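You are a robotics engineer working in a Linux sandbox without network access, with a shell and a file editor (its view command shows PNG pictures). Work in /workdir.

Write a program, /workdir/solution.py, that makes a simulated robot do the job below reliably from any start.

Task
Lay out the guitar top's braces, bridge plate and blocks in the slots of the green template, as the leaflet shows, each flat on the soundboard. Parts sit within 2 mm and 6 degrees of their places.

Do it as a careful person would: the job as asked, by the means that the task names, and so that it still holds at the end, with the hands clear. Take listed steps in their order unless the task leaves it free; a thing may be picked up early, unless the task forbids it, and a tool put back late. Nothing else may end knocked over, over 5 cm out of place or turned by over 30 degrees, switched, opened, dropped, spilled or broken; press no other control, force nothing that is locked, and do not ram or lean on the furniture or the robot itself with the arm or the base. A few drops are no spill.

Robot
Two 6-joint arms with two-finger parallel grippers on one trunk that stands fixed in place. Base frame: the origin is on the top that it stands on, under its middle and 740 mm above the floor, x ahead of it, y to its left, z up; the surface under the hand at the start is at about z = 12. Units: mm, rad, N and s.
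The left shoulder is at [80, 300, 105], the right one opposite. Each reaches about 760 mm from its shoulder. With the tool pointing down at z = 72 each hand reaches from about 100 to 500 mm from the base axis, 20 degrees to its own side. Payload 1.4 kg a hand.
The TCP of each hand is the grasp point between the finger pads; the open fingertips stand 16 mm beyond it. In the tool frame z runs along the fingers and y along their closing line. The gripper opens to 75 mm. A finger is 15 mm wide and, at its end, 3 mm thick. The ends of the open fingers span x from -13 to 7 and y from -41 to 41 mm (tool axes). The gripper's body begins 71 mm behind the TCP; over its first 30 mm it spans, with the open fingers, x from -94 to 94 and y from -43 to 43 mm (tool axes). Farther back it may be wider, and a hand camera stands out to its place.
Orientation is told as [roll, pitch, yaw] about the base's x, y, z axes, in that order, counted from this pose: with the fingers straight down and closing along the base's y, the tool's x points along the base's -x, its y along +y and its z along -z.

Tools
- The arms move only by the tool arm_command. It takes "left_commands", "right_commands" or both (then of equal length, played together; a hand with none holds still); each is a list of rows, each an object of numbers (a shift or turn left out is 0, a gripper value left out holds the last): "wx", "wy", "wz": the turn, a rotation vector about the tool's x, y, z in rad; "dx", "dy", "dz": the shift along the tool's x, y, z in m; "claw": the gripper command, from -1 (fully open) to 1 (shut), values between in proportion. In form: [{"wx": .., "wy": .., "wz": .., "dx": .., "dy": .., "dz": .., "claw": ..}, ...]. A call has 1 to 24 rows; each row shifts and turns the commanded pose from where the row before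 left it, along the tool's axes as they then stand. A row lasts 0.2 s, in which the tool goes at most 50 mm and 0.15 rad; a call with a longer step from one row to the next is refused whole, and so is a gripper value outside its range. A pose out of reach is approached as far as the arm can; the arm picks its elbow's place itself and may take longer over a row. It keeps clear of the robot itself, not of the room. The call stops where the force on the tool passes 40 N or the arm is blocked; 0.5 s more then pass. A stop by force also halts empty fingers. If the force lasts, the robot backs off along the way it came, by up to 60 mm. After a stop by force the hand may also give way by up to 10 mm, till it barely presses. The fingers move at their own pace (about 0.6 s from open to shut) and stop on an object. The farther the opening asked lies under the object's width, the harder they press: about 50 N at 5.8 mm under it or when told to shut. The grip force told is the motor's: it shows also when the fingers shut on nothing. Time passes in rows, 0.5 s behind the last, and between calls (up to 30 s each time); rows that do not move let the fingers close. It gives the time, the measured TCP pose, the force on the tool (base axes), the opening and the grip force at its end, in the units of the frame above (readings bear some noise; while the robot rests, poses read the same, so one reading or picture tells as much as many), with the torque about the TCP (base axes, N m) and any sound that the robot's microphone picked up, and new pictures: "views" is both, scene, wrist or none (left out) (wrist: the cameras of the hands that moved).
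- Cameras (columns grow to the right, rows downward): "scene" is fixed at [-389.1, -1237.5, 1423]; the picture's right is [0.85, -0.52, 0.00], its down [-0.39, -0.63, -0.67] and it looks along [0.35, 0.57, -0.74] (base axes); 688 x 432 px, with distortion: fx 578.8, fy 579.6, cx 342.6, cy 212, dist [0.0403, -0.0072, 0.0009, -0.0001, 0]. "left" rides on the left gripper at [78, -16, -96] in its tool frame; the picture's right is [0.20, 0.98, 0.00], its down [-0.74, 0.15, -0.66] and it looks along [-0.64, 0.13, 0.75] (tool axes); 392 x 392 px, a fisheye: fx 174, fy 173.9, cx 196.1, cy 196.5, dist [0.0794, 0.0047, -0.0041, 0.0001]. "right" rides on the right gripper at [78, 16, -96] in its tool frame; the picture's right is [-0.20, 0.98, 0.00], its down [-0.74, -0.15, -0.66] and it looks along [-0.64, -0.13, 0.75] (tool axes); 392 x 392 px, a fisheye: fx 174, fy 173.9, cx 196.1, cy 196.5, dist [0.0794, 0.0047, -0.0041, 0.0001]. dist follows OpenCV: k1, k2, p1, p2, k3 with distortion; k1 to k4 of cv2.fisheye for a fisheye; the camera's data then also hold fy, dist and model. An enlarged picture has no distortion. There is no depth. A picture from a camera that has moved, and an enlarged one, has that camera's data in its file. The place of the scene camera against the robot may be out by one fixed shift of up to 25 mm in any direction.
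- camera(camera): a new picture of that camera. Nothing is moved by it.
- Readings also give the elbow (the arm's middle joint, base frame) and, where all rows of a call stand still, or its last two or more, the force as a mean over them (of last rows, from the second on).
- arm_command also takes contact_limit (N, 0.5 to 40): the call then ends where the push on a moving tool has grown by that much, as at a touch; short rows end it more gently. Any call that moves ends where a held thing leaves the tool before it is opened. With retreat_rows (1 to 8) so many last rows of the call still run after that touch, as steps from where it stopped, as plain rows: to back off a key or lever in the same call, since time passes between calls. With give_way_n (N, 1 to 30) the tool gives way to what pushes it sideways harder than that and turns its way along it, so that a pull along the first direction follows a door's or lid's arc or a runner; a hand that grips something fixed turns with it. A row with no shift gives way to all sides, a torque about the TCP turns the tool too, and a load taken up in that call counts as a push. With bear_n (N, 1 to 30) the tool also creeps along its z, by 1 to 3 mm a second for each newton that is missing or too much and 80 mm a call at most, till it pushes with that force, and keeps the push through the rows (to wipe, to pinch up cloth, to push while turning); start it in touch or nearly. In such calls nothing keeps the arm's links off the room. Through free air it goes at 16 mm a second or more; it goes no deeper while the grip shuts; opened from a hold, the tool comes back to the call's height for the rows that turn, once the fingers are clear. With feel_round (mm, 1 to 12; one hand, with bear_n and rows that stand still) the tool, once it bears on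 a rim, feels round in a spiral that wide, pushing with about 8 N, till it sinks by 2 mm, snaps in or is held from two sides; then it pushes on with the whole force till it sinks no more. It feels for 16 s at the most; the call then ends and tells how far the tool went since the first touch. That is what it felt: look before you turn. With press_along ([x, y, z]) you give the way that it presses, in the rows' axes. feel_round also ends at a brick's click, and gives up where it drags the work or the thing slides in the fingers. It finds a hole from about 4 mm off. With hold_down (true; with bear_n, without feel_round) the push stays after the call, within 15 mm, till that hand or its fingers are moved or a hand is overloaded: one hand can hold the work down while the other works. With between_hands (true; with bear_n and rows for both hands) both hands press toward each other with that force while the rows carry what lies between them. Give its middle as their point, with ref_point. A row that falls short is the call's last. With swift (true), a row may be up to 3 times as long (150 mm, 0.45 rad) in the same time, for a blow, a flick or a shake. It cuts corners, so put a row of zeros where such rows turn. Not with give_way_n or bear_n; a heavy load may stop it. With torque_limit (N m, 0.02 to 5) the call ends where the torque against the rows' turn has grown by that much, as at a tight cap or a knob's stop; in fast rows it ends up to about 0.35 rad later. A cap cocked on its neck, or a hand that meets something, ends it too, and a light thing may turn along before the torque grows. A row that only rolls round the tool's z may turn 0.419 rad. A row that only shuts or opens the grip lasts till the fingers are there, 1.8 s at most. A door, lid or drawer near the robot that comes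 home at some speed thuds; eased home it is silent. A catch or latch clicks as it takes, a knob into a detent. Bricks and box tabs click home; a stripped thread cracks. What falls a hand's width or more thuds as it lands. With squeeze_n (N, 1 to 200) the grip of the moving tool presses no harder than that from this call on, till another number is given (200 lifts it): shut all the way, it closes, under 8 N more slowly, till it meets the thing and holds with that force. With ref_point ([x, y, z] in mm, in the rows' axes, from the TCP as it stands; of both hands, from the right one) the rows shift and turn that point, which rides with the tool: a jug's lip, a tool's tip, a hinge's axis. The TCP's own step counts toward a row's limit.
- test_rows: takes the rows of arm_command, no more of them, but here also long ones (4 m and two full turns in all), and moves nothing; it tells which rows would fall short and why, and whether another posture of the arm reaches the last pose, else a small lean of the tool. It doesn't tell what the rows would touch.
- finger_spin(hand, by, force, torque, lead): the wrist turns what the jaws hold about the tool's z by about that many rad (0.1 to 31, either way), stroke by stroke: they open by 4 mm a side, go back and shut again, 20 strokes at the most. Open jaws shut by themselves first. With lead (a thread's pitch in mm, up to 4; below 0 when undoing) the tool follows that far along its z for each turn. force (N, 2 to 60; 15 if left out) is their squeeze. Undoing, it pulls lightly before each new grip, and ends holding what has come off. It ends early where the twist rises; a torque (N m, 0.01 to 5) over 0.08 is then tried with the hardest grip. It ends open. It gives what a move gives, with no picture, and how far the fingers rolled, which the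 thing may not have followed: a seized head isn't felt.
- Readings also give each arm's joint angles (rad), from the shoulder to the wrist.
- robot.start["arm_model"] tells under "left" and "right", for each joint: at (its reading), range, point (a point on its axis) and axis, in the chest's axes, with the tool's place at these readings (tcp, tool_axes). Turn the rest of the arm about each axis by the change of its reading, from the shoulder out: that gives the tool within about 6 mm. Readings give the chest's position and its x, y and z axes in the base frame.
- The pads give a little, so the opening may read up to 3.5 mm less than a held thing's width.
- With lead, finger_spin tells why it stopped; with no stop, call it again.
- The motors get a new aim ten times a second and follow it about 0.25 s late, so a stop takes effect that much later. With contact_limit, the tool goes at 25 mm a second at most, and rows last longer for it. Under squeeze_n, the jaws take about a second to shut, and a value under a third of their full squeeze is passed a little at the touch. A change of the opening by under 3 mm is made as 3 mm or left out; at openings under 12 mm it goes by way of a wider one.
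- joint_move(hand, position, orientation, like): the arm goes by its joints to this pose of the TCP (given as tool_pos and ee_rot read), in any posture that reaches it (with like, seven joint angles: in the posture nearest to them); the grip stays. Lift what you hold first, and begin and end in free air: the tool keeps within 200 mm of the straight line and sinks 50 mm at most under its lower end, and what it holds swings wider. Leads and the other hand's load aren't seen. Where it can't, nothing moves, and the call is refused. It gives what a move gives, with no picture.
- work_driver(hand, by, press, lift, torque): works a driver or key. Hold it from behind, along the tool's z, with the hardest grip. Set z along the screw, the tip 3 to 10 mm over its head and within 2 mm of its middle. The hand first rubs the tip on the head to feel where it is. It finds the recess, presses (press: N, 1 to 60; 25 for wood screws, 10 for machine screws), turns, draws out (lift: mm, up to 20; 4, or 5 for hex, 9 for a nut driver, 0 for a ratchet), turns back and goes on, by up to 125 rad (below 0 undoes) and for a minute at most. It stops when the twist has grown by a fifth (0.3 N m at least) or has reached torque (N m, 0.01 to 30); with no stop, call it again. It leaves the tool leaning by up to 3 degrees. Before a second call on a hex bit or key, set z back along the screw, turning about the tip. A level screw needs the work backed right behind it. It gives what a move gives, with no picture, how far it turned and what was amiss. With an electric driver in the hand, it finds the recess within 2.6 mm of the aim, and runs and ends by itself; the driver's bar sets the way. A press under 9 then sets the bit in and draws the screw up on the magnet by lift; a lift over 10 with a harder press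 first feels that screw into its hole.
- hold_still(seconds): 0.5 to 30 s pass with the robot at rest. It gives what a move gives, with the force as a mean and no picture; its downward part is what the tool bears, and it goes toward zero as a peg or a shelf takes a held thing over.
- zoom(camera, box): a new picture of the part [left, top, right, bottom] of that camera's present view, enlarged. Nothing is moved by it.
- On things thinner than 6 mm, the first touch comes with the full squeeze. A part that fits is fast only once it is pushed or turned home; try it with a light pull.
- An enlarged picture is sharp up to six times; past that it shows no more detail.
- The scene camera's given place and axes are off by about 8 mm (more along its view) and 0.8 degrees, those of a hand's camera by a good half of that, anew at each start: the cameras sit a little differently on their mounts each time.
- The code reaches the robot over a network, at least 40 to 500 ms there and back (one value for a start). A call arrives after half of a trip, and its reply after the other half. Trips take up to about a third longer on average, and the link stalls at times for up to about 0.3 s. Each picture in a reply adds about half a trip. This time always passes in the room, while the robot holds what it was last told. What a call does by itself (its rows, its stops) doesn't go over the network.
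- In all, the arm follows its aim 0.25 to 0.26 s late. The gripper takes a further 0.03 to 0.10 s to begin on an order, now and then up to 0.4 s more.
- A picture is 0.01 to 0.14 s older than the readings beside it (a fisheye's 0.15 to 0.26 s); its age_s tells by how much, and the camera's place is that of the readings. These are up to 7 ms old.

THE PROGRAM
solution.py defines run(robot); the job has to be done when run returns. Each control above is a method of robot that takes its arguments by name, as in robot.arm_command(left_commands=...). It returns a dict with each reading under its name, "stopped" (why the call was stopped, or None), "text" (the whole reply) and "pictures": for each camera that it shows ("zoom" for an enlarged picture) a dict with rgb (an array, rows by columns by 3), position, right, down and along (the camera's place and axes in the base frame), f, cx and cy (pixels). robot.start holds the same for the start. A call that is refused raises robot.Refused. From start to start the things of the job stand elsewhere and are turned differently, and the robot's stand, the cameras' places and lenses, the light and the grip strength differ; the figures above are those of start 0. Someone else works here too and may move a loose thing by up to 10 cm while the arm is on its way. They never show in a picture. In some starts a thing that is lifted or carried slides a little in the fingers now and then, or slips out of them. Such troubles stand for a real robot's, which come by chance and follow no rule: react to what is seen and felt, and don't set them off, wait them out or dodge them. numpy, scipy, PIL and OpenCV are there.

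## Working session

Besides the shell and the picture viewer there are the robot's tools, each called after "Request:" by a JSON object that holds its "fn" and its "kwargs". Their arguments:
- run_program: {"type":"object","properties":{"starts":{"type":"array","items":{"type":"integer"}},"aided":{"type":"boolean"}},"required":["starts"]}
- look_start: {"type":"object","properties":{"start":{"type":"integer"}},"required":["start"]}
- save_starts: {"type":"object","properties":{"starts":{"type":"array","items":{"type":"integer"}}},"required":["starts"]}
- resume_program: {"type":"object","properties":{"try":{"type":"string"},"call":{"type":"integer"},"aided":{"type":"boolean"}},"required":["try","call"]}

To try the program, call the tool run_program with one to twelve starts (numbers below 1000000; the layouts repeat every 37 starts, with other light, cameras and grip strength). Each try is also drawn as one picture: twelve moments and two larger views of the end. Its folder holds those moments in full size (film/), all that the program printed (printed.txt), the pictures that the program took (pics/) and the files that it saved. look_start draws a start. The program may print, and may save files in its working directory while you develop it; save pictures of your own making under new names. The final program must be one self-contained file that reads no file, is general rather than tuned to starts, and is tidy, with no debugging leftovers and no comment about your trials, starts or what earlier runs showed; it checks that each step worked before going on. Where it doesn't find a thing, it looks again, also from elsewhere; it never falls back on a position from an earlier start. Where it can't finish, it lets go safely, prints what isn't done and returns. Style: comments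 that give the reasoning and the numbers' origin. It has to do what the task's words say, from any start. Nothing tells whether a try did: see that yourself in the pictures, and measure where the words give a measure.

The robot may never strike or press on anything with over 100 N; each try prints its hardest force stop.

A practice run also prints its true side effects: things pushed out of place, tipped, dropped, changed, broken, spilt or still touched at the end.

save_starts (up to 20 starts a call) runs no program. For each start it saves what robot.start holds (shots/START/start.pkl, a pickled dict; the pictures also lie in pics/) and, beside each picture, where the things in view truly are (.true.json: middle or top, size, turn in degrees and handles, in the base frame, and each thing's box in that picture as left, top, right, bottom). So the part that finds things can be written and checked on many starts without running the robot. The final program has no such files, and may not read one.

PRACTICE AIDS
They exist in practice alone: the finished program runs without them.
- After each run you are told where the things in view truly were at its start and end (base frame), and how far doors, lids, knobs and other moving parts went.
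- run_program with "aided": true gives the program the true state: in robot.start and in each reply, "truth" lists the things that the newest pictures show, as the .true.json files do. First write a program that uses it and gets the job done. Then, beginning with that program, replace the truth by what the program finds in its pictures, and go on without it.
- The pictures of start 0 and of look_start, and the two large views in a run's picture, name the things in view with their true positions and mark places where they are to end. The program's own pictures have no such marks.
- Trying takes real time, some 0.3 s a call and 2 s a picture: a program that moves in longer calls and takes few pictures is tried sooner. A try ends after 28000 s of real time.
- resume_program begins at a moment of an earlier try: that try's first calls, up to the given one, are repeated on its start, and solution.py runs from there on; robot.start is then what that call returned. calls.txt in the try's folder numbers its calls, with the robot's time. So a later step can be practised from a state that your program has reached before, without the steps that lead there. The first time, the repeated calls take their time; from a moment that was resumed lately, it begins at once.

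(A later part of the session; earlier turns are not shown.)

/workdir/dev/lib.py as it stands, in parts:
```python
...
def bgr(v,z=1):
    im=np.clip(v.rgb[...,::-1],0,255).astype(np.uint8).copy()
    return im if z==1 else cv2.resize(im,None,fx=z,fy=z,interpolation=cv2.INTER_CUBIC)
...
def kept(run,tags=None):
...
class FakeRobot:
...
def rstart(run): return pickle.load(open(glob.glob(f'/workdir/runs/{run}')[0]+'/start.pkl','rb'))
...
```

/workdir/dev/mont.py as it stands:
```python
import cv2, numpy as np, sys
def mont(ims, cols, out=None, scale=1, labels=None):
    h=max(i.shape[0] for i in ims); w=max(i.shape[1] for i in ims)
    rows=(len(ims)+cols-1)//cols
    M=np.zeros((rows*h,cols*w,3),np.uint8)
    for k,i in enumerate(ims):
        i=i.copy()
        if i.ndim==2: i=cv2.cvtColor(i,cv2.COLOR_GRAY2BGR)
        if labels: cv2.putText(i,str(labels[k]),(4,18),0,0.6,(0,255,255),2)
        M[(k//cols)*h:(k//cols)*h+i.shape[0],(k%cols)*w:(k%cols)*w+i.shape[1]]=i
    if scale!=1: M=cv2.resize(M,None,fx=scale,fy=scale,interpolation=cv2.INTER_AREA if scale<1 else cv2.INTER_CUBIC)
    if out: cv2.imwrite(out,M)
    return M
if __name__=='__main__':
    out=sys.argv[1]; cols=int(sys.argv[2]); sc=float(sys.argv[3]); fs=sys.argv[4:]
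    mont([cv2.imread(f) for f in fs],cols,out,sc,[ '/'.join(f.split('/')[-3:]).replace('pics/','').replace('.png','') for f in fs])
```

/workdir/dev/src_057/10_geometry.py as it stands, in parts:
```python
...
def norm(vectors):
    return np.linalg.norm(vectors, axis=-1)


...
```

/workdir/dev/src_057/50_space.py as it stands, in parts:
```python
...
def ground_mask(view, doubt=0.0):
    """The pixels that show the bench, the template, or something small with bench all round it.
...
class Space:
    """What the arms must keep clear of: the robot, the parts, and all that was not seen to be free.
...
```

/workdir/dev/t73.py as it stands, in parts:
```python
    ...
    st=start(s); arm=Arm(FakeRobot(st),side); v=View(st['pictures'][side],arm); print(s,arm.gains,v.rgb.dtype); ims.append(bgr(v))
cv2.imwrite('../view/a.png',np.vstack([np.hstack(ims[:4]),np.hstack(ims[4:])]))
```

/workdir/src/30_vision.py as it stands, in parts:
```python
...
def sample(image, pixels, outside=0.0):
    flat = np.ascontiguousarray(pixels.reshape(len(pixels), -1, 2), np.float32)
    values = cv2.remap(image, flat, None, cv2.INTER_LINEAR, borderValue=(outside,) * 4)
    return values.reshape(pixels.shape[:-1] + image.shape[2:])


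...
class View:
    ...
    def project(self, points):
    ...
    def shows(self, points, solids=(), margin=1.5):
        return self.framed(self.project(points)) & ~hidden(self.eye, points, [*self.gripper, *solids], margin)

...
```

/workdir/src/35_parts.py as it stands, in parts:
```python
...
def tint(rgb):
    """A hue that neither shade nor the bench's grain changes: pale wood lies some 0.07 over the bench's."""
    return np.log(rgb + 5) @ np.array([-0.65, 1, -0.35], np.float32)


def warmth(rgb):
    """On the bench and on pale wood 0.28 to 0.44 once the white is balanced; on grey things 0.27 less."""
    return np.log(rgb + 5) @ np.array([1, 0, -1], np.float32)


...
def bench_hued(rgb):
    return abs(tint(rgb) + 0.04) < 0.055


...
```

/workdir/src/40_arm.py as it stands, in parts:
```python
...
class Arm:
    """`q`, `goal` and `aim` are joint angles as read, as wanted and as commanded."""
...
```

View /workdir/view/a.png

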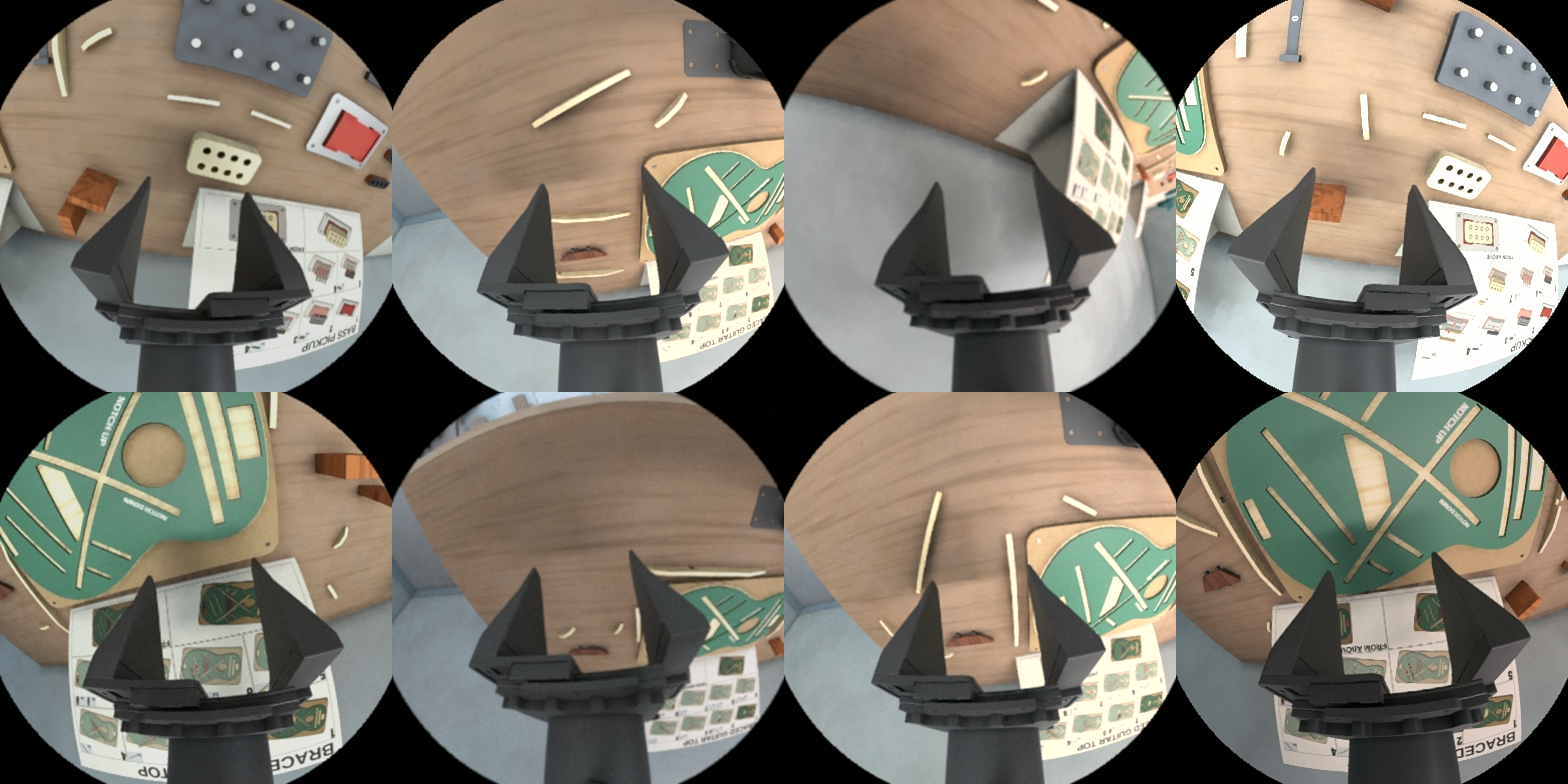

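Request:
{"fn": "run_program", "kwargs": {"starts": [91,1079,1037,1038,1065,1089,1078,1062,1054,1041,1008,1087]}}

```text
start 91: the program ran to its end; ended at 1760 s after 918 calls; force stops 0; side effects: none; picture: runs/063_start91/film.png
truly, at the start (base frame, mm): lower cross brace middle [230.0, 120.0, 8.0], turned -180.0 degrees; upper cross brace middle [167.0, -504.0, 8.0], turned 171.0 degrees; transverse bar middle [172.0, -9.0, 8.0], turned 176.0 degrees; flat brace middle [222.0, 61.0, 4.0], turned 15.0 degrees; long tone bar middle [61.0, -636.0, 7.0], turned -80.0 degrees; short tone bar middle [351.0, -542.0, 7.0], turned 114.0 degrees; long finger brace middle [111.0, 195.0, 6.0], turned 30.0 degrees; short finger brace middle [303.0, 167.0, 6.0], turned -60.0 degrees; long finger brace middle [155.0, -585.0, 6.0], turned -9.0 degrees; short finger brace middle [491.0, -528.0, 6.0], turned -154.0 degrees; bridge plate middle [421.0, -598.0, 10.0], turned 5.0 degrees; neck block middle [580.0, 91.0, 29.0], turned 83.0 degrees; end block middle [500.0, 157.0, 33.0], turned -17.0 degrees; pickup cover middle [429.0, 340.0, 12.0], turned -95.0 degrees; maple spacer middle [359.0, 285.0, 5.0], turned -87.0 degrees; pole piece middle [299.0, 315.0, 19.0], turned -90.0 degrees
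truly, at the end (base frame, mm): lower cross brace middle [382.0, -258.0, 23.0], turned -45.0 degrees; upper cross brace middle [325.0, -259.0, 23.0], turned -135.0 degrees; transverse bar middle [353.0, -116.0, 23.0], turned -180.0 degrees; flat brace middle [353.0, -93.0, 18.0], turned 0.0 degrees; long tone bar middle [342.0, -355.0, 22.0], turned 20.0 degrees; short tone bar middle [384.0, -382.0, 22.0], turned -160.0 degrees; long finger brace middle [268.0, -263.0, 21.0], turned 135.0 degrees; short finger brace middle [242.0, -301.0, 21.0], turned 135.0 degrees; long finger brace middle [440.0, -263.0, 21.0], turned 45.0 degrees; short finger brace middle [467.0, -301.0, 21.0], turned -135.0 degrees; bridge plate middle [354.0, -289.0, 17.0], turned -91.0 degrees; neck block middle [354.0, -68.0, 44.0], turned 90.0 degrees; end block middle [354.0, -439.0, 48.0], turned 90.0 degrees; pole piece middle [254.0, 395.0, 19.0], turned -90.0 degrees; bar magnet middle [247.0, 530.0, 5.0], turned -86.0 degrees; pole piece middle [254.0, 355.0, 19.0], turned -90.0 degrees
All parts sit in their slots.

start 1079: the program ran to its end; ended at 1845 s after 985 calls; force stops 0; side effects: none; picture: runs/063_start1079/film.png
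truly, at the start (base frame, mm): lower cross brace middle [322.0, 1.0, 8.0], turned 2.0 degrees; upper cross brace middle [521.0, -644.0, 8.0], turned 80.0 degrees; transverse bar middle [334.0, 47.0, 8.0], turned 4.0 degrees; flat brace middle [184.0, 98.0, 8.0], turned 5.0 degrees; long tone bar middle [297.0, -568.0, 7.0], turned -99.0 degrees; short tone bar middle [103.0, -533.0, 7.0], turned -72.0 degrees; long finger brace middle [177.0, 184.0, 6.0], turned 125.0 degrees; short finger brace middle [376.0, 155.0, 6.0], turned 80.0 degrees; long finger brace middle [136.0, -421.0, 6.0], turned -47.0 degrees; short finger brace middle [457.0, -691.0, 6.0], turned 106.0 degrees; bridge plate middle [419.0, -597.0, 10.0], turned 0.0 degrees; neck block middle [551.0, 49.0, 29.0], turned -61.0 degrees; end block middle [286.0, 166.0, 33.0], turned -4.0 degrees; pickup cover middle [429.0, 340.0, 12.0], turned -95.0 degrees; maple spacer middle [359.0, 285.0, 5.0], turned -87.0 degrees; pole piece middle [299.0, 315.0, 19.0], turned -90.0 degrees
truly, at the end (base frame, mm): lower cross brace middle [382.0, -258.0, 23.0], turned -45.0 degrees; upper cross brace middle [325.0, -259.0, 23.0], turned -135.0 degrees; transverse bar middle [353.0, -116.0, 23.0], turned 0.0 degrees; flat brace middle [354.0, -93.0, 18.0], turned 0.0 degrees; long tone bar middle [342.0, -355.0, 22.0], turned 20.0 degrees; short tone bar middle [383.0, -382.0, 22.0], turned 20.0 degrees; long finger brace middle [268.0, -263.0, 21.0], turned -45.0 degrees; short finger brace middle [242.0, -302.0, 21.0], turned -45.0 degrees; long finger brace middle [441.0, -263.0, 21.0], turned 45.0 degrees; short finger brace middle [467.0, -301.0, 21.0], turned -135.0 degrees; bridge plate middle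 [354.0, -289.0, 17.0], turned -90.0 degrees; neck block middle [354.0, -67.0, 44.0], turned -90.0 degrees; end block middle [354.0, -438.0, 48.0], turned -90.0 degrees; pole piece middle [254.0, 395.0, 19.0], turned -90.0 degrees; bar magnet middle [247.0, 530.0, 5.0], turned -86.0 degrees; pole piece middle [254.0, 355.0, 19.0], turned -90.0 degrees
Setback with the bridge plate: the fingers missed the bridge plate.
All parts sit in their slots.

start 1037: the program ran to its end; ended at 600 s after 243 calls; force stops 1, the hardest at 55 N; side effects: none; picture: runs/063_start1037/film.png
truly, at the start (base frame, mm): lower cross brace middle [538.0, 294.0, 8.0], turned -48.0 degrees; upper cross brace middle [162.0, -18.0, 8.0], turned -45.0 degrees; transverse bar middle [712.0, 381.0, 8.0], turned 140.0 degrees; flat brace middle [526.0, 373.0, 3.0], turned -49.0 degrees; long tone bar middle [246.0, 316.0, 7.0], turned -123.0 degrees; short tone bar middle [210.0, -239.0, 7.0], turned -121.0 degrees; long finger brace middle [651.0, 332.0, 6.0], turned -120.0 degrees; short finger brace middle [422.0, 593.0, 6.0], turned -108.0 degrees; short finger brace middle [337.0, -205.0, 6.0], turned -65.0 degrees; bridge plate middle [160.0, -155.0, 10.0], turned -39.0 degrees; neck block middle [310.0, 539.0, 29.0], turned 148.0 degrees; end block middle [714.0, 284.0, 33.0], turned -31.0 degrees; leaflet middle [538.0, -52.0, 133.0], turned -133.0 degrees; pole piece middle [657.0, 581.0, 19.0], turned -135.0 degrees; pole piece middle [689.0, 549.0, 19.0], turned -135.0 degrees; maple spacer middle [738.0, 513.0, 5.0], turned -132.0 degrees
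truly, at the end (base frame, mm): lower cross brace middle [538.0, 294.0, 8.0], turned -48.0 degrees; upper cross brace middle [162.0, -18.0, 8.0], turned -45.0 degrees; transverse bar middle [712.0, 381.0, 8.0], turned 140.0 degrees; flat brace middle [526.0, 373.0, 3.0], turned -49.0 degrees; long tone bar middle [246.0, 316.0, 7.0], turned -123.0 degrees; short tone bar middle [210.0, -239.0, 7.0], turned -121.0 degrees; long finger brace middle [651.0, 332.0, 6.0], turned -120.0 degrees; short finger brace middle [422.0, 593.0, 6.0], turned -108.0 degrees; long finger brace middle [54.0, -107.0, 6.0], turned 84.0 degrees; short finger brace middle [337.0, -205.0, 6.0], turned -65.0 degrees; bridge plate middle [160.0, -155.0, 10.0], turned -39.0 degrees; neck block middle [310.0, 539.0, 29.0], turned 148.0 degrees; end block middle [714.0, 284.0, 33.0], turned -31.0 degrees
Stopped: the right arm keeps meeting obstacles.
Not in their slots: flat brace, bridge plate, lower cross brace, upper cross brace, long finger brace, short finger brace, long finger brace, short finger brace, long tone bar, short tone bar, transverse bar, neck block, end block.

start 1038: the program ran to its end; ended at 1958 s after 1027 calls; force stops 0; side effects: none; picture: runs/063_start1038/film.png
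truly, at the start (base frame, mm): lower cross brace middle [164.0, -158.0, 8.0], turned -9.0 degrees; upper cross brace middle [416.0, -629.0, 8.0], turned -5.0 degrees; transverse bar middle [234.0, 5.0, 8.0], turned -16.0 degrees; flat brace middle [160.0, -66.0, 10.0], turned -13.0 degrees; long tone bar middle [140.0, -847.0, 7.0], turned -15.0 degrees; short tone bar middle [124.0, -650.0, 7.0], turned 172.0 degrees; long finger brace middle [589.0, -58.0, 6.0], turned 36.0 degrees; short finger brace middle [465.0, -71.0, 6.0], turned -32.0 degrees; long finger brace middle [46.0, -459.0, 6.0], turned -73.0 degrees; short finger brace middle [503.0, -712.0, 6.0], turned -98.0 degrees; bridge plate middle [375.0, -750.0, 10.0], turned 3.0 degrees; neck block middle [349.0, -96.0, 29.0], turned 0.0 degrees; end block middle [391.0, -14.0, 33.0], turned -2.0 degrees; pickup cover middle [379.0, 190.0, 12.0], turned -95.0 degrees; leaflet middle [538.0, 380.0, 133.0], turned -90.0 degrees; maple spacer middle [309.0, 235.0, 5.0], turned -93.0 degrees
truly, at the end (base frame, mm): lower cross brace middle [332.0, -408.0, 23.0], turned -45.0 degrees; upper cross brace middle [276.0, -408.0, 23.0], turned -135.0 degrees; transverse bar middle [303.0, -266.0, 23.0], turned -180.0 degrees; flat brace middle [303.0, -243.0, 18.0], turned 0.0 degrees; long tone bar middle [292.0, -505.0, 22.0], turned -160.0 degrees; short tone bar middle [334.0, -532.0, 22.0], turned -160.0 degrees; long finger brace middle [217.0, -412.0, 21.0], turned 135.0 degrees; short finger brace middle [191.0, -451.0, 21.0], turned -45.0 degrees; long finger brace middle [391.0, -412.0, 21.0], turned -135.0 degrees; short finger brace middle [416.0, -452.0, 21.0], turned 45.0 degrees; bridge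 plate middle [305.0, -439.0, 17.0], turned -90.0 degrees; neck block middle [304.0, -218.0, 44.0], turned -90.0 degrees; end block middle [304.0, -588.0, 48.0], turned -90.0 degrees; pole piece middle [249.0, 245.0, 19.0], turned -90.0 degrees; pole piece middle [249.0, 205.0, 19.0], turned -90.0 degrees; maple spacer middle [309.0, 235.0, 5.0], turned -93.0 degrees
All parts sit in their slots.

start 1065: the program ran to its end; ended at 2010 s after 1076 calls; force stops 0; side effects: none; picture: runs/063_start1065/film.png
truly, at the start (base frame, mm): lower cross brace middle [320.0, -7.0, 8.0], turned 15.0 degrees; upper cross brace middle [463.0, -513.0, 8.0], turned 1.0 degrees; transverse bar middle [318.0, 218.0, 8.0], turned -171.0 degrees; flat brace middle [250.0, 72.0, 7.0], turned 5.0 degrees; long tone bar middle [281.0, -605.0, 7.0], turned -18.0 degrees; short tone bar middle [175.0, -444.0, 7.0], turned -84.0 degrees; long finger brace middle [346.0, 152.0, 6.0], turned -160.0 degrees; short finger brace middle [500.0, 51.0, 6.0], turned 158.0 degrees; long finger brace middle [368.0, -715.0, 6.0], turned -129.0 degrees; short finger brace middle [151.0, -579.0, 6.0], turned -49.0 degrees; bridge plate middle [419.0, -597.0, 10.0], turned 0.0 degrees; neck block middle [489.0, 149.0, 29.0], turned -120.0 degrees; end block middle [406.0, 112.0, 33.0], turned 7.0 degrees; pickup cover middle [429.0, 340.0, 12.0], turned -95.0 degrees; maple spacer middle [359.0, 285.0, 5.0], turned -87.0 degrees; pole piece middle [299.0, 315.0, 19.0], turned -90.0 degrees
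truly, at the end (base frame, mm): lower cross brace middle [382.0, -258.0, 23.0], turned -45.0 degrees; upper cross brace middle [325.0, -259.0, 23.0], turned -135.0 degrees; transverse bar middle [355.0, -116.0, 23.0], turned -180.0 degrees; flat brace middle [353.0, -93.0, 18.0], turned 180.0 degrees; long tone bar middle [342.0, -355.0, 22.0], turned 20.0 degrees; short tone bar middle [383.0, -382.0, 22.0], turned 20.0 degrees; long finger brace middle [440.0, -263.0, 21.0], turned -135.0 degrees; short finger brace middle [466.0, -302.0, 21.0], turned 45.0 degrees; long finger brace middle [267.0, -262.0, 21.0], turned 135.0 degrees; short finger brace middle [242.0, -302.0, 21.0], turned -45.0 degrees; bridge plate middle [354.0, -289.0, 17.0], turned -91.0 degrees; neck block middle [354.0, -67.0, 44.0], turned 90.0 degrees; end block middle [354.0, -439.0, 48.0], turned -90.0 degrees; pole piece middle [254.0, 395.0, 19.0], turned -90.0 degrees; bar magnet middle [247.0, 530.0, 5.0], turned -86.0 degrees; pole piece middle [254.0, 355.0, 19.0], turned -90.0 degrees
The neck block has to be set upright.
All parts sit in their slots.

start 1089: the program ran to its end; ended at 1999 s after 1000 calls; force stops 0; side effects: none; picture: runs/063_start1089/film.png
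truly, at the start (base frame, mm): lower cross brace middle [381.0, -21.0, 8.0], turned 2.0 degrees; upper cross brace middle [341.0, -473.0, 8.0], turned 3.0 degrees; transverse bar middle [445.0, 34.0, 8.0], turned 5.0 degrees; flat brace middle [302.0, 136.0, 3.0], turned -15.0 degrees; long tone bar middle [245.0, -630.0, 7.0], turned 178.0 degrees; short tone bar middle [85.0, -486.0, 7.0], turned -149.0 degrees; long finger brace middle [153.0, 212.0, 6.0], turned 118.0 degrees; short finger brace middle [254.0, 30.0, 6.0], turned -147.0 degrees; long finger brace middle [423.0, -725.0, 6.0], turned 157.0 degrees; short finger brace middle [266.0, -567.0, 6.0], turned -73.0 degrees; bridge plate middle [422.0, -594.0, 10.0], turned -2.0 degrees; neck block middle [482.0, 233.0, 29.0], turned 53.0 degrees; end block middle [407.0, 100.0, 33.0], turned 2.0 degrees; pickup cover middle [429.0, 340.0, 12.0], turned -95.0 degrees; maple spacer middle [359.0, 285.0, 5.0], turned -87.0 degrees; pole piece middle [299.0, 315.0, 19.0], turned -90.0 degrees
truly, at the end (base frame, mm): lower cross brace middle [383.0, -259.0, 23.0], turned -45.0 degrees; upper cross brace middle [326.0, -259.0, 23.0], turned -135.0 degrees; transverse bar middle [355.0, -116.0, 23.0], turned 0.0 degrees; flat brace middle [353.0, -93.0, 18.0], turned 0.0 degrees; long tone bar middle [341.0, -355.0, 22.0], turned -160.0 degrees; short tone bar middle [384.0, -382.0, 22.0], turned 20.0 degrees; long finger brace middle [268.0, -263.0, 21.0], turned -45.0 degrees; short finger brace middle [242.0, -302.0, 21.0], turned 135.0 degrees; long finger brace middle [440.0, -262.0, 21.0], turned -135.0 degrees; short finger brace middle [466.0, -301.0, 21.0], turned 45.0 degrees; bridge plate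 middle [355.0, -289.0, 17.0], turned -91.0 degrees; neck block middle [354.0, -67.0, 44.0], turned 90.0 degrees; end block middle [354.0, -438.0, 48.0], turned -90.0 degrees; bar magnet middle [247.0, 530.0, 5.0], turned -86.0 degrees; pole piece middle [299.0, 275.0, 19.0], turned -90.0 degrees; maple spacer middle [359.0, 385.0, 5.0], turned -93.0 degrees
All parts sit in their slots.

start 1078: the program ran to its end; ended at 1676 s after 916 calls; force stops 0; side effects: none; picture: runs/063_start1078/film.png
truly, at the start (base frame, mm): lower cross brace middle [123.0, -135.0, 8.0], turned 13.0 degrees; upper cross brace middle [174.0, -453.0, 8.0], turned 86.0 degrees; transverse bar middle [377.0, -103.0, 8.0], turned 5.0 degrees; flat brace middle [251.0, -51.0, 3.0], turned -6.0 degrees; long tone bar middle [411.0, -860.0, 7.0], turned 21.0 degrees; short tone bar middle [321.0, -573.0, 7.0], turned 6.0 degrees; long finger brace middle [129.0, -48.0, 6.0], turned -94.0 degrees; short finger brace middle [284.0, 83.0, 6.0], turned 111.0 degrees; long finger brace middle [332.0, -735.0, 6.0], turned -50.0 degrees; short finger brace middle [323.0, -618.0, 6.0], turned 151.0 degrees; bridge plate middle [419.0, -697.0, 10.0], turned 0.0 degrees; neck block middle [212.0, 97.0, 29.0], turned -123.0 degrees; end block middle [509.0, -22.0, 33.0], turned 2.0 degrees; pickup cover middle [429.0, 240.0, 12.0], turned -95.0 degrees; maple spacer middle [359.0, 285.0, 5.0], turned -93.0 degrees; pole piece middle [299.0, 295.0, 19.0], turned -90.0 degrees
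truly, at the end (base frame, mm): lower cross brace middle [382.0, -358.0, 23.0], turned -45.0 degrees; upper cross brace middle [325.0, -359.0, 23.0], turned -135.0 degrees; transverse bar middle [354.0, -216.0, 23.0], turned 0.0 degrees; flat brace middle [353.0, -193.0, 18.0], turned -180.0 degrees; long tone bar middle [341.0, -455.0, 22.0], turned -160.0 degrees; short tone bar middle [385.0, -482.0, 22.0], turned 20.0 degrees; long finger brace middle [267.0, -362.0, 21.0], turned 135.0 degrees; short finger brace middle [241.0, -401.0, 21.0], turned -45.0 degrees; long finger brace middle [440.0, -362.0, 21.0], turned 45.0 degrees; short finger brace middle [466.0, -402.0, 21.0], turned -135.0 degrees; bridge plate middle [355.0, -389.0, 17.0], turned -90.0 degrees; neck block middle [354.0, -167.0, 44.0], turned 90.0 degrees; end block middle [354.0, -538.0, 48.0], turned -90.0 degrees; bar magnet middle [247.0, 430.0, 5.0], turned -86.0 degrees; pickup base plate middle [254.0, 595.0, 18.0], turned -90.0 degrees; pole piece middle [254.0, 295.0, 19.0], turned -90.0 degrees
Setback with the short tone bar: the right arm was stopped: the part has left the hand.
All parts sit in their slots.

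start 1062: the program ran to its end; ended at 2185 s after 1141 calls; force stops 0; side effects: none; picture: runs/063_start1062/film.png
truly, at the start (base frame, mm): lower cross brace middle [352.0, -20.0, 8.0], turned 6.0 degrees; upper cross brace middle [338.0, -488.0, 8.0], turned -2.0 degrees; transverse bar middle [314.0, 44.0, 8.0], turned 0.0 degrees; flat brace middle [250.0, 120.0, 3.0], turned -2.0 degrees; long tone bar middle [197.0, -602.0, 7.0], turned 148.0 degrees; short tone bar middle [388.0, -755.0, 7.0], turned -167.0 degrees; long finger brace middle [51.0, -121.0, 6.0], turned -79.0 degrees; short finger brace middle [124.0, 77.0, 6.0], turned 180.0 degrees; long finger brace middle [173.0, -381.0, 6.0], turned -118.0 degrees; short finger brace middle [480.0, -672.0, 6.0], turned -89.0 degrees; bridge plate middle [419.0, -597.0, 10.0], turned 0.0 degrees; neck block middle [499.0, 75.0, 29.0], turned -7.0 degrees; end block middle [385.0, 186.0, 33.0], turned -20.0 degrees; pickup cover middle [429.0, 340.0, 12.0], turned -95.0 degrees; maple spacer middle [359.0, 285.0, 5.0], turned -87.0 degrees; pole piece middle [299.0, 315.0, 19.0], turned -90.0 degrees
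truly, at the end (base frame, mm): lower cross brace middle [382.0, -258.0, 23.0], turned -45.0 degrees; upper cross brace middle [325.0, -258.0, 23.0], turned -135.0 degrees; transverse bar middle [354.0, -116.0, 23.0], turned 0.0 degrees; flat brace middle [354.0, -93.0, 18.0], turned 0.0 degrees; long tone bar middle [342.0, -355.0, 22.0], turned -160.0 degrees; short tone bar middle [383.0, -382.0, 22.0], turned 20.0 degrees; short finger brace middle [466.0, -301.0, 21.0], turned 45.0 degrees; long finger brace middle [440.0, -262.0, 21.0], turned 45.0 degrees; bridge plate middle [354.0, -289.0, 17.0], turned -90.0 degrees; neck block middle [354.0, -67.0, 44.0], turned -90.0 degrees; end block middle [354.0, -438.0, 48.0], turned -90.0 degrees; pole piece middle [254.0, 395.0, 19.0], turned -90.0 degrees; bar magnet middle [247.0, 530.0, 5.0], turned -86.0 degrees; pole piece middle [254.0, 355.0, 19.0], turned -90.0 degrees; pole piece middle [299.0, 395.0, 19.0], turned -90.0 degrees; pole piece middle [254.0, 315.0, 19.0], turned -90.0 degrees
Setback with the short finger brace: the short finger brace is not where it was.
The neck block has to be set upright.
All parts sit in their slots.

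start 1054: the program ran to its end; ended at 1989 s after 1045 calls; force stops 0; side effects: none; picture: runs/063_start1054/film.png
truly, at the start (base frame, mm): lower cross brace middle [460.0, 72.0, 8.0], turned 172.0 degrees; upper cross brace middle [184.0, -536.0, 8.0], turned 110.0 degrees; transverse bar middle [579.0, 232.0, 8.0], turned -20.0 degrees; flat brace middle [269.0, 136.0, 3.0], turned 15.0 degrees; long tone bar middle [363.0, -615.0, 7.0], turned 24.0 degrees; short tone bar middle [584.0, -475.0, 7.0], turned 27.0 degrees; short finger brace middle [152.0, 32.0, 6.0], turned -10.0 degrees; long finger brace middle [317.0, -522.0, 6.0], turned -178.0 degrees; short finger brace middle [262.0, -420.0, 6.0], turned -95.0 degrees; bridge plate middle [419.0, -497.0, 10.0], turned 0.0 degrees; neck block middle [294.0, 318.0, 29.0], turned 4.0 degrees; end block middle [422.0, 245.0, 33.0], turned -41.0 degrees; maple spacer middle [359.0, 385.0, 5.0], turned -87.0 degrees; pole piece middle [299.0, 375.0, 19.0], turned -90.0 degrees; pickup cover middle [429.0, 440.0, 12.0], turned -95.0 degrees; pole piece middle [299.0, 415.0, 19.0], turned -90.0 degrees
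truly, at the end (base frame, mm): lower cross brace middle [382.0, -159.0, 23.0], turned -45.0 degrees; upper cross brace middle [326.0, -159.0, 23.0], turned -135.0 degrees; transverse bar middle [354.0, -16.0, 23.0], turned 0.0 degrees; flat brace middle [353.0, 7.0, 18.0], turned 180.0 degrees; short tone bar middle [385.0, -282.0, 22.0], turned 20.0 degrees; short finger brace middle [242.0, -202.0, 21.0], turned 135.0 degrees; neck block middle [354.0, 33.0, 44.0], turned -90.0 degrees; end block middle [354.0, -338.0, 48.0], turned 90.0 degrees; bar magnet middle [247.0, 630.0, 5.0], turned -86.0 degrees; maple spacer middle [359.0, 485.0, 5.0], turned -93.0 degrees; maple spacer middle [359.0, 385.0, 5.0], turned -87.0 degrees; pickup cover middle [429.0, 440.0, 12.0], turned -95.0 degrees
Setback with the long finger brace: the long finger brace is not where it was.
All parts sit in their slots.

start 1041: the program ran to its end; ended at 5023 s after 2201 calls; force stops 0; side effects: none; picture: runs/063_start1041/film.png
truly, at the start (base frame, mm): lower cross brace middle [123.0, -135.0, 8.0], turned 13.0 degrees; upper cross brace middle [174.0, -453.0, 8.0], turned 86.0 degrees; transverse bar middle [377.0, -103.0, 8.0], turned 5.0 degrees; flat brace middle [251.0, -51.0, 3.0], turned -6.0 degrees; long tone bar middle [411.0, -860.0, 7.0], turned 21.0 degrees; short tone bar middle [321.0, -573.0, 7.0], turned 6.0 degrees; long finger brace middle [129.0, -48.0, 6.0], turned -94.0 degrees; short finger brace middle [284.0, 83.0, 6.0], turned 111.0 degrees; long finger brace middle [332.0, -735.0, 6.0], turned -50.0 degrees; short finger brace middle [323.0, -618.0, 6.0], turned 151.0 degrees; bridge plate middle [419.0, -697.0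, 10.0], turned 0.0 degrees; neck block middle [212.0, 97.0, 29.0], turned -123.0 degrees; end block middle [509.0, -22.0, 33.0], turned 2.0 degrees; pickup cover middle [429.0, 240.0, 12.0], turned -95.0 degrees; maple spacer middle [359.0, 285.0, 5.0], turned -93.0 degrees; pole piece middle [299.0, 295.0, 19.0], turned -90.0 degrees
truly, at the end (base frame, mm): lower cross brace middle [382.0, -358.0, 23.0], turned -45.0 degrees; upper cross brace middle [325.0, -359.0, 23.0], turned -135.0 degrees; transverse bar middle [355.0, -216.0, 23.0], turned 0.0 degrees; flat brace middle [354.0, -193.0, 18.0], turned 0.0 degrees; long tone bar middle [341.0, -455.0, 22.0], turned 20.0 degrees; short tone bar middle [384.0, -482.0, 22.0], turned 20.0 degrees; long finger brace middle [267.0, -362.0, 21.0], turned 135.0 degrees; short finger brace middle [242.0, -402.0, 21.0], turned -45.0 degrees; long finger brace middle [440.0, -363.0, 21.0], turned 45.0 degrees; short finger brace middle [467.0, -402.0, 21.0], turned -135.0 degrees; bridge plate middle [354.0, -389.0, 17.0], turned -90.0 degrees; neck block middle [354.0, -168.0, 44.0], turned 90.0 degrees; end block middle [354.0, -538.0, 48.0], turned -89.0 degrees; pole piece middle [299.0, 215.0, 19.0], turned -90.0 degrees; maple spacer middle [359.0, 285.0, 5.0], turned -93.0 degrees; pole piece middle [254.0, 175.0, 19.0], turned -90.0 degrees
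Not in their slots: flat brace, transverse bar, neck block.

start 1008: the program ran to its end; ended at 4025 s after 1828 calls; force stops 1, the hardest at 67 N; side effects: none; picture: runs/063_start1008/film.png
truly, at the start (base frame, mm): lower cross brace middle [146.0, -44.0, 8.0], turned 108.0 degrees; upper cross brace middle [217.0, -429.0, 8.0], turned 18.0 degrees; transverse bar middle [159.0, 244.0, 8.0], turned -101.0 degrees; flat brace middle [253.0, 124.0, 3.0], turned 0.0 degrees; long tone bar middle [350.0, -595.0, 7.0], turned 97.0 degrees; short tone bar middle [164.0, -556.0, 7.0], turned -172.0 degrees; long finger brace middle [382.0, 288.0, 6.0], turned -165.0 degrees; short finger brace middle [437.0, 183.0, 6.0], turned -19.0 degrees; long finger brace middle [607.0, -437.0, 6.0], turned 114.0 degrees; short finger brace middle [287.0, -544.0, 6.0], turned 8.0 degrees; bridge plate middle [419.0, -497.0, 10.0], turned 0.0 degrees; neck block middle [241.0, 263.0, 29.0], turned 167.0 degrees; end block middle [505.0, 252.0, 33.0], turned 5.0 degrees; maple spacer middle [359.0, 385.0, 5.0], turned -87.0 degrees; pole piece middle [299.0, 375.0, 19.0], turned -90.0 degrees; pickup cover middle [429.0, 440.0, 12.0], turned -95.0 degrees
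truly, at the end (base frame, mm): lower cross brace middle [382.0, -159.0, 23.0], turned -45.0 degrees; upper cross brace middle [325.0, -159.0, 23.0], turned -135.0 degrees; transverse bar middle [355.0, -16.0, 23.0], turned 0.0 degrees; flat brace middle [354.0, 7.0, 18.0], turned 0.0 degrees; long tone bar middle [342.0, -255.0, 22.0], turned -160.0 degrees; short tone bar middle [383.0, -282.0, 22.0], turned -160.0 degrees; long finger brace middle [268.0, -163.0, 21.0], turned 135.0 degrees; short finger brace middle [241.0, -201.0, 21.0], turned -45.0 degrees; bridge plate middle [354.0, -189.0, 17.0], turned -90.0 degrees; neck block middle [354.0, 33.0, 44.0], turned 91.0 degrees; end block middle [354.0, -338.0, 48.0], turned -90.0 degrees; maple spacer middle [359.0, 485.0, 5.0], turned -93.0 degrees; maple spacer middle [359.0, 385.0, 5.0], turned -87.0 degrees; pickup cover middle [429.0, 440.0, 12.0], turned -95.0 degrees
Setback with the short finger brace: the right arm was stopped: stopped in row 1 (right hand): the force on the tool passed its limit at 67 N (the readings are from after the stop); the commanded pose is now the measured one.
Setback with the short finger brace: the short finger brace is not where it was.
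Setback with the short finger brace: the short finger brace is not where it was.
Setback with the short finger brace: the short finger brace is not where it was.
Setback with the short finger brace: the fingers missed the short finger brace.
Setback with the short finger brace: the short finger brace is not where it was.
Setback with the short finger brace: the short finger brace is not where it was.
Setback with the short finger brace: the short finger brace is not where it was.
Setback with the short finger brace: the short finger brace is not where it was.
Setback with the short finger brace: the short finger brace is not where it was.
Setback with the transverse bar: the transverse bar is not where it was.
Setback with the short finger brace: the short finger brace is not where it was.
The short finger brace has to be set upright.
Setback with the short finger brace: the short finger brace is not where it was.
The short finger brace has to be set upright.
Setback with the short finger brace: the short finger brace is not where it was.
Setback with the short finger brace: the short finger brace is not where it was.
The short finger brace has to be set upright.
Setback with the short finger brace: the fingers missed the short finger brace.
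The short finger brace has to be set upright.
The short finger brace has to be set upright.
All parts sit in their slots.

start 1087: the program ran to its end; ended at 1852 s after 1011 calls; force stops 0; side effects: none; picture: runs/063_start1087/film.png
truly, at the start (base frame, mm): lower cross brace middle [345.0, -19.0, 8.0], turned -3.0 degrees; upper cross brace middle [472.0, -480.0, 8.0], turned -6.0 degrees; transverse bar middle [313.0, 26.0, 8.0], turned 1.0 degrees; flat brace middle [206.0, 92.0, 7.0], turned 35.0 degrees; long tone bar middle [300.0, -612.0, 7.0], turned -30.0 degrees; short tone bar middle [135.0, -341.0, 7.0], turned 84.0 degrees; long finger brace middle [322.0, 211.0, 6.0], turned -144.0 degrees; short finger brace middle [570.0, 102.0, 6.0], turned 66.0 degrees; long finger brace middle [231.0, -509.0, 6.0], turned -154.0 degrees; short finger brace middle [348.0, -726.0, 6.0], turned 143.0 degrees; bridge plate middle [419.0, -597.0, 10.0], turned 0.0 degrees; neck block middle [474.0, 137.0, 29.0], turned -13.0 degrees; end block middle [461.0, 51.0, 33.0], turned 7.0 degrees; pickup cover middle [429.0, 340.0, 12.0], turned -95.0 degrees; maple spacer middle [359.0, 285.0, 5.0], turned -87.0 degrees; pole piece middle [299.0, 315.0, 19.0], turned -90.0 degrees
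truly, at the end (base frame, mm): lower cross brace middle [382.0, -258.0, 23.0], turned -45.0 degrees; upper cross brace middle [326.0, -258.0, 23.0], turned -135.0 degrees; transverse bar middle [353.0, -116.0, 23.0], turned 0.0 degrees; flat brace middle [355.0, -93.0, 18.0], turned -180.0 degrees; long tone bar middle [342.0, -356.0, 22.0], turned 20.0 degrees; short tone bar middle [383.0, -382.0, 22.0], turned -160.0 degrees; long finger brace middle [268.0, -263.0, 21.0], turned 135.0 degrees; short finger brace middle [467.0, -302.0, 21.0], turned 45.0 degrees; long finger brace middle [440.0, -263.0, 21.0], turned -135.0 degrees; short finger brace middle [242.0, -302.0, 21.0], turned 135.0 degrees; bridge plate middle [355.0, -289.0, 17.0], turned -91.0 degrees; neck block middle [354.0, -68.0, 44.0], turned 90.0 degrees; end block middle [354.0, -438.0, 48.0], turned 90.0 degrees; pole piece middle [254.0, 395.0, 19.0], turned -90.0 degrees; pole piece middle [254.0, 355.0, 19.0], turned -90.0 degrees; bar magnet middle [247.0, 530.0, 5.0], turned -86.0 degrees
All parts sit in their slots.
```

```bash
cd /workdir; grep -v "glide off\|\] box\|settle" runs/063_start1037/log.txt | cut -c1-260 | head -120
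```

```text
[6] mount left 0.99 [-2.6 -3.27 -0.33 -0.46 -0.31 -0.08]
[13] mount right 0.97 [-1.76 3.6 -0.1 -0.15 -0.02 0.06]
[39] sight left 0.86 570 [16.58 30.05 -1.25 1.66 -1.86 2.8 ]
[41] sight left 0.92 827 [-4.15 -0.55 -0.19 -0.4 0.41 0.32]
[44] sight left 0.92 634 [3.16 0.79 3.89 0.87 -0.23 0.26]
[46] sight left 0.82 573 [0.35 -1.05 0.18 -0.31 -0. 0.09]
[50] sight right 0.88 362 [-13.12 5.91 1.82 -0.53 1.06 -2.21]
[52] sight right 0.83 669 [-2.27 -0.41 7.3 0.7 0.92 0.06]
[55] sight right 0.79 518 [0.85 1.6 -0.89 -0.56 -0.29 -0.26]
[57] sight right 0.82 393 [1.1 -0.14 -1.47 0.14 -0.41 0.12]
[62] recognise pale [222. 307. 7.] 171 [('long tone bar', 0.42, 1.0, [2.5, 0.2, 0.0]), ('transverse bar', 2.71, 0.49, [-3.8, 0.4, -0.7]), ('long tone bar', 2.62, 0.56, [4.3, 89.7, 0.0])]
[65] recognise red [301. 547. 20.] 71 [('neck block', 0.31, 1.0, [2.8, 0.5, -0.5]), ('neck block', 1.21, 0.96, [27.6, 102.3, -88.0]), ('end block', 1.85, 0.7, [-4.9, -0.7, -0.4])]
[68] recognise pale [407. 601. 7.] 40 [('short finger brace', 0.21, 1.0, [1.8, 0.1, -0.1]), ('short finger brace', 1.97, 0.69, [4.4, 90.1, 0.4])]
[71] recognise pale [504. 388. 7.] 140 [('flat brace', 0.94, 0.89, [1.4, 0.1, 0.0]), ('flat brace', 0.98, 0.89, [0.9, -0.1, 0.5]), ('flat brace', 1.01, 0.89, [0.7, 1.2, -0.7])]
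[74] recognise pale [511. 320. 7.] 276 [('lower cross brace', 0.81, 0.93, [3.2, 0.1, 0.3]), ('lower cross brace', 2.9, 0.51, [5.1, 90.4, -0.2])]
[75] notch [0.44 -0.01 -0. 0.01] [527.6 298.2 3.4 0. 0.3 -47.8]
[78] recognise pale [640. 344. 7.] 57 [('long finger brace', 0.23, 1.0, [1.1, 0.2, -0.1]), ('maple spacer', 2.2, 0.62, [-6.8, -0.1, -0.0]), ('maple spacer', 1.76, 0.74, [-2.6, 89.9, 0.5])]
[82] recognise pale [720. 377. 7.] 188 [('transverse bar', 1.23, 0.87, [1.6, -0.2, 0.1]), ('transverse bar', 2.5, 0.61, [1.2, 90.4, -0.1])]
[85] recognise red [713. 285. 20.] 69 [('end block', 0.21, 1.0, [1.1, -0.1, -0.4]), ('end block', 2.89, 0.49, [25.8, -153.6, -89.4]), ('end block', 3.34, 0.35, [2.5, 89.9, -0.3])]
[89] recognise pale [726. 521. 7.] 61 [('maple spacer', 0.67, 0.94, [2.5, 0.1, -0.2]), ('maple spacer', 1.96, 0.76, [0.8, 90.0, -0.4]), ('long finger brace', 3.26, 0.43, [6.5, -0.0, 0.1])]
[109] recognise pale [130. 11. 7.] 277 [('lower cross brace', 1.71, 0.72, [-0.1, 0.5, -0.2]), ('lower cross brace', 1.76, 0.7, [0.2, 0.0, -0.4]), ('lower cross brace', 1.94, 0.66, [-0.7, 0.8, 0.9])]
[112] recognise red [146. -149. 20.] 107 [('bridge plate', 1.49, 0.84, [8.2, -0.5, -0.1]), ('bridge plate', 1.75, 0.84, [7.0, -0.4, 0.0])]
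[115] recognise pale [192. -250. 7.] 130 [('short tone bar', 1.08, 0.91, [1.6, -0.2, 0.2]), ('short tone bar', 3.28, 0.44, [3.6, 90.2, 0.5])]
[118] recognise pale [328. -202. 7.] 40 [('short finger brace', 0.65, 0.98, [4.4, -0.3, 0.2]), ('short finger brace', 2.12, 0.71, [7.1, 90.2, 0.1])]
[123] recognise pale [453. -14. 7.] 58 [('maple spacer', 1.99, 0.68, [26.3, 151.5, -21.8]), ('maple spacer', 2.76, 0.56, [-6.4, -0.2, -0.4]), ('long finger brace', 2.49, 0.64, [15.5, 23.8, 9.9])]
[130] recognise pale [426. -97. 7.] 94 []
[135] recognise pale [442. -113. 7.] 76 [('maple spacer', 2.95, 0.46, [-1.6, -0.3, 0.2]), ('maple spacer', 2.7, 0.48, [-0.1, 109.5, -13.2]), ('maple spacer', 2.92, 0.44, [-2.9, 70.7, -5.3])]
[140] recognise pale [438. -122. 7.] 105 []
[145] STOPPED stopped in row 6 (right hand): the arm was blocked (hand on something outside); the commanded pose is now the measured one
[146] STOPPED stopped in row 3 (right hand): the force on the tool passed its limit at 55 N (the readings are from after the stop); the commanded pose is now the measured one
[146] stop stopped in row 6 (right hand): the arm was blocked (hand on something outside); the commanded pose is now the measured one
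[148] stop the hand is far from its aim
[150] stop the hand is far from its aim
[160] stop the hand is far from its aim
[212] stop the hand is far from its aim
[214] stop the hand is far from its aim
[216] stop the hand is far from its aim
[227] STOPPED stopped in row 22 (right hand): the arm was blocked (forearm on something outside); the commanded pose is now the measured one
[228] STOPPED stopped in row 7 (right hand): the arm was blocked (forearm on something outside); the commanded pose is now the measured one
[228] stop stopped in row 22 (right hand): the arm was blocked (forearm on something outside); the commanded pose is now the measured one
[230] stop the hand is far from its aim
[232] stop the hand is far from its aim
[233] STOPPED stopped in row 8 (right hand): the arm was blocked; the commanded pose is now the measured one
[234] stop stopped in row 8 (right hand): the arm was blocked; the commanded pose is now the measured one
[243] end: pics 95 clock 600.4 real 586.93 cpu 66.71
```

View /workdir/runs/063_start1037/film.png

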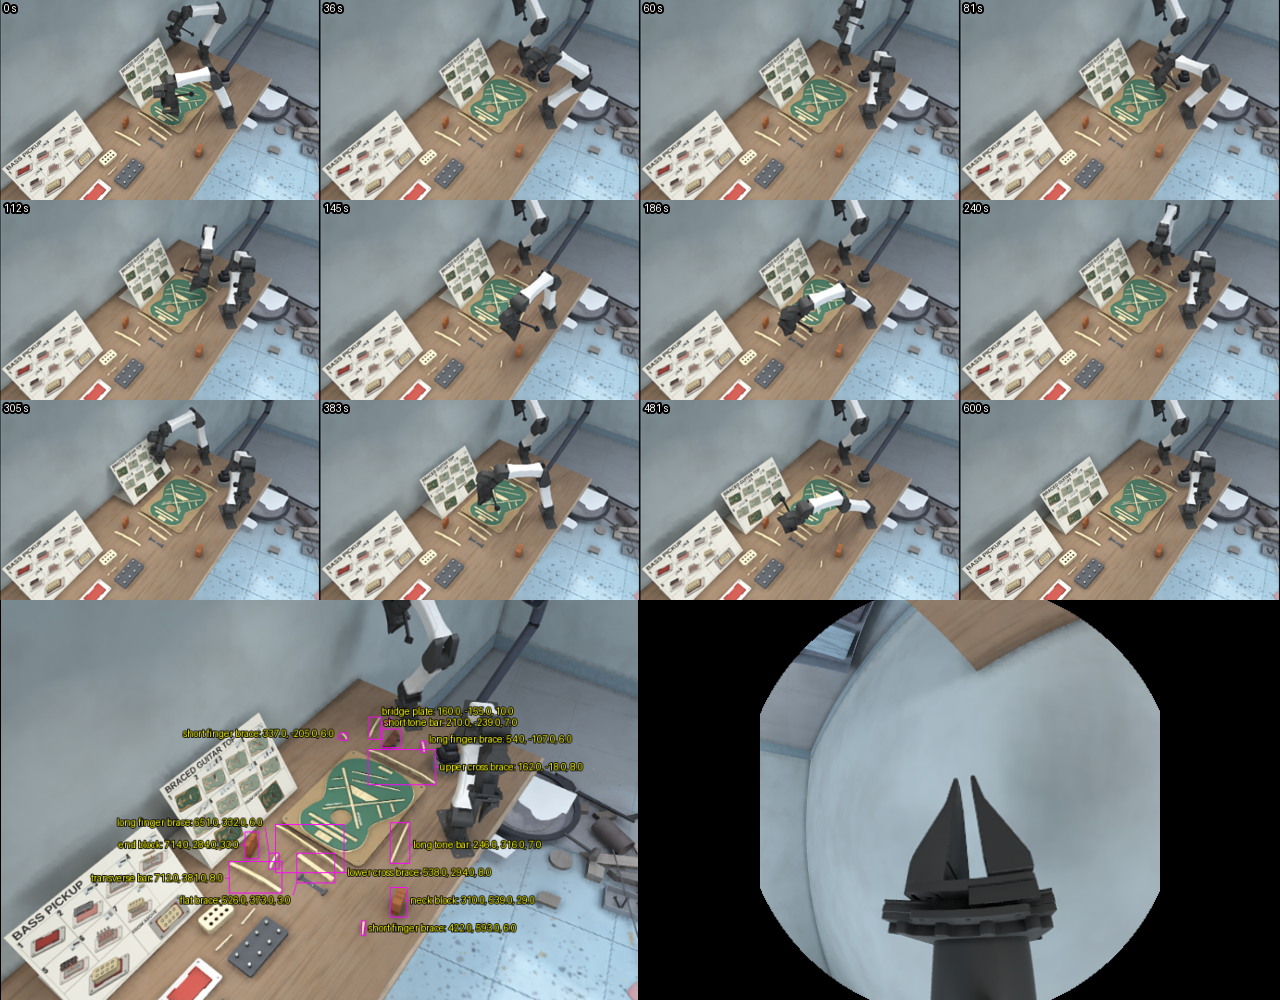

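```bash
cd /workdir/dev && cat > t74.py <<'E'
from lib import *
run=sys.argv[1]; lo,hi=int(sys.argv[2]),int(sys.argv[3])
st=rstart(run); arms={s:Arm(FakeRobot(st),s) for s in ('left','right')}
for a in arms.values():
    print(a.side,a.gains)
sw=kept(run,('sweep',))
def wb(v):
    g=arms[v.side].gains; v.rgb=np.minimum(v.rgb*g,255*min(g[0],1)); v.correction=None
for t in sw: wb(t[2])
for a in arms.values():
    cells=Space(list(arms.values())).cells; around=cells[(norm(cells-a.linkage.foot)<500)&(cells[...,0]>0)]
    col=np.vstack([sample(t[2].rgb,t[2].project(around))[t[2].shows(around)] for t in sw if t[2].side==a.side]); b=col[bench_hued(col)]
    a.bench_hue,a.bench_warmth=np.median(tint(b)),np.median(warmth(b)); print(a.side,a.bench_hue,a.bench_warmth,len(b)/len(col),np.percentile(warmth(b),[10,25,50,75,90]))
ims=[]
for tag,n,v,*_ in kept(run,lambda t,n:t=='take_in' and lo<=n<=hi):
    if v.side!=sys.argv[4]: continue
    wb(v); v.bench_hue,v.bench_warmth=arms[v.side].bench_hue,arms[v.side].bench_warmth
    im=bgr(v); m=ground_mask(v); cs=cv2.findContours(m.astype(np.uint8),cv2.RETR_LIST,cv2.CHAIN_APPROX_NONE)[0]; cv2.drawContours(im,cs,-1,(0,0,255),1); cv2.putText(im,str(v.number),(5,15),0,.5,(0,255,255)); ims.append(im)
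print(len(ims)); ims=(ims+[ims[0]*0]*12)[:12]
cv2.imwrite('../view/a.png',np.vstack([np.hstack(ims[i:i+4]) for i in (0,4,8)]))
E
python t74.py 063_start1037 0 135 right
```

```text
left [0.96 1.   1.02]
right [1.19 1.   0.91]
left -0.040499922 0.3423488 0.5958035508415955 [0.03 0.31 0.34 0.37 0.4 ]
right -0.035091005 0.2551067 0.8371986222732491 [-0.04 -0.    0.26  0.41  0.43]
15
```

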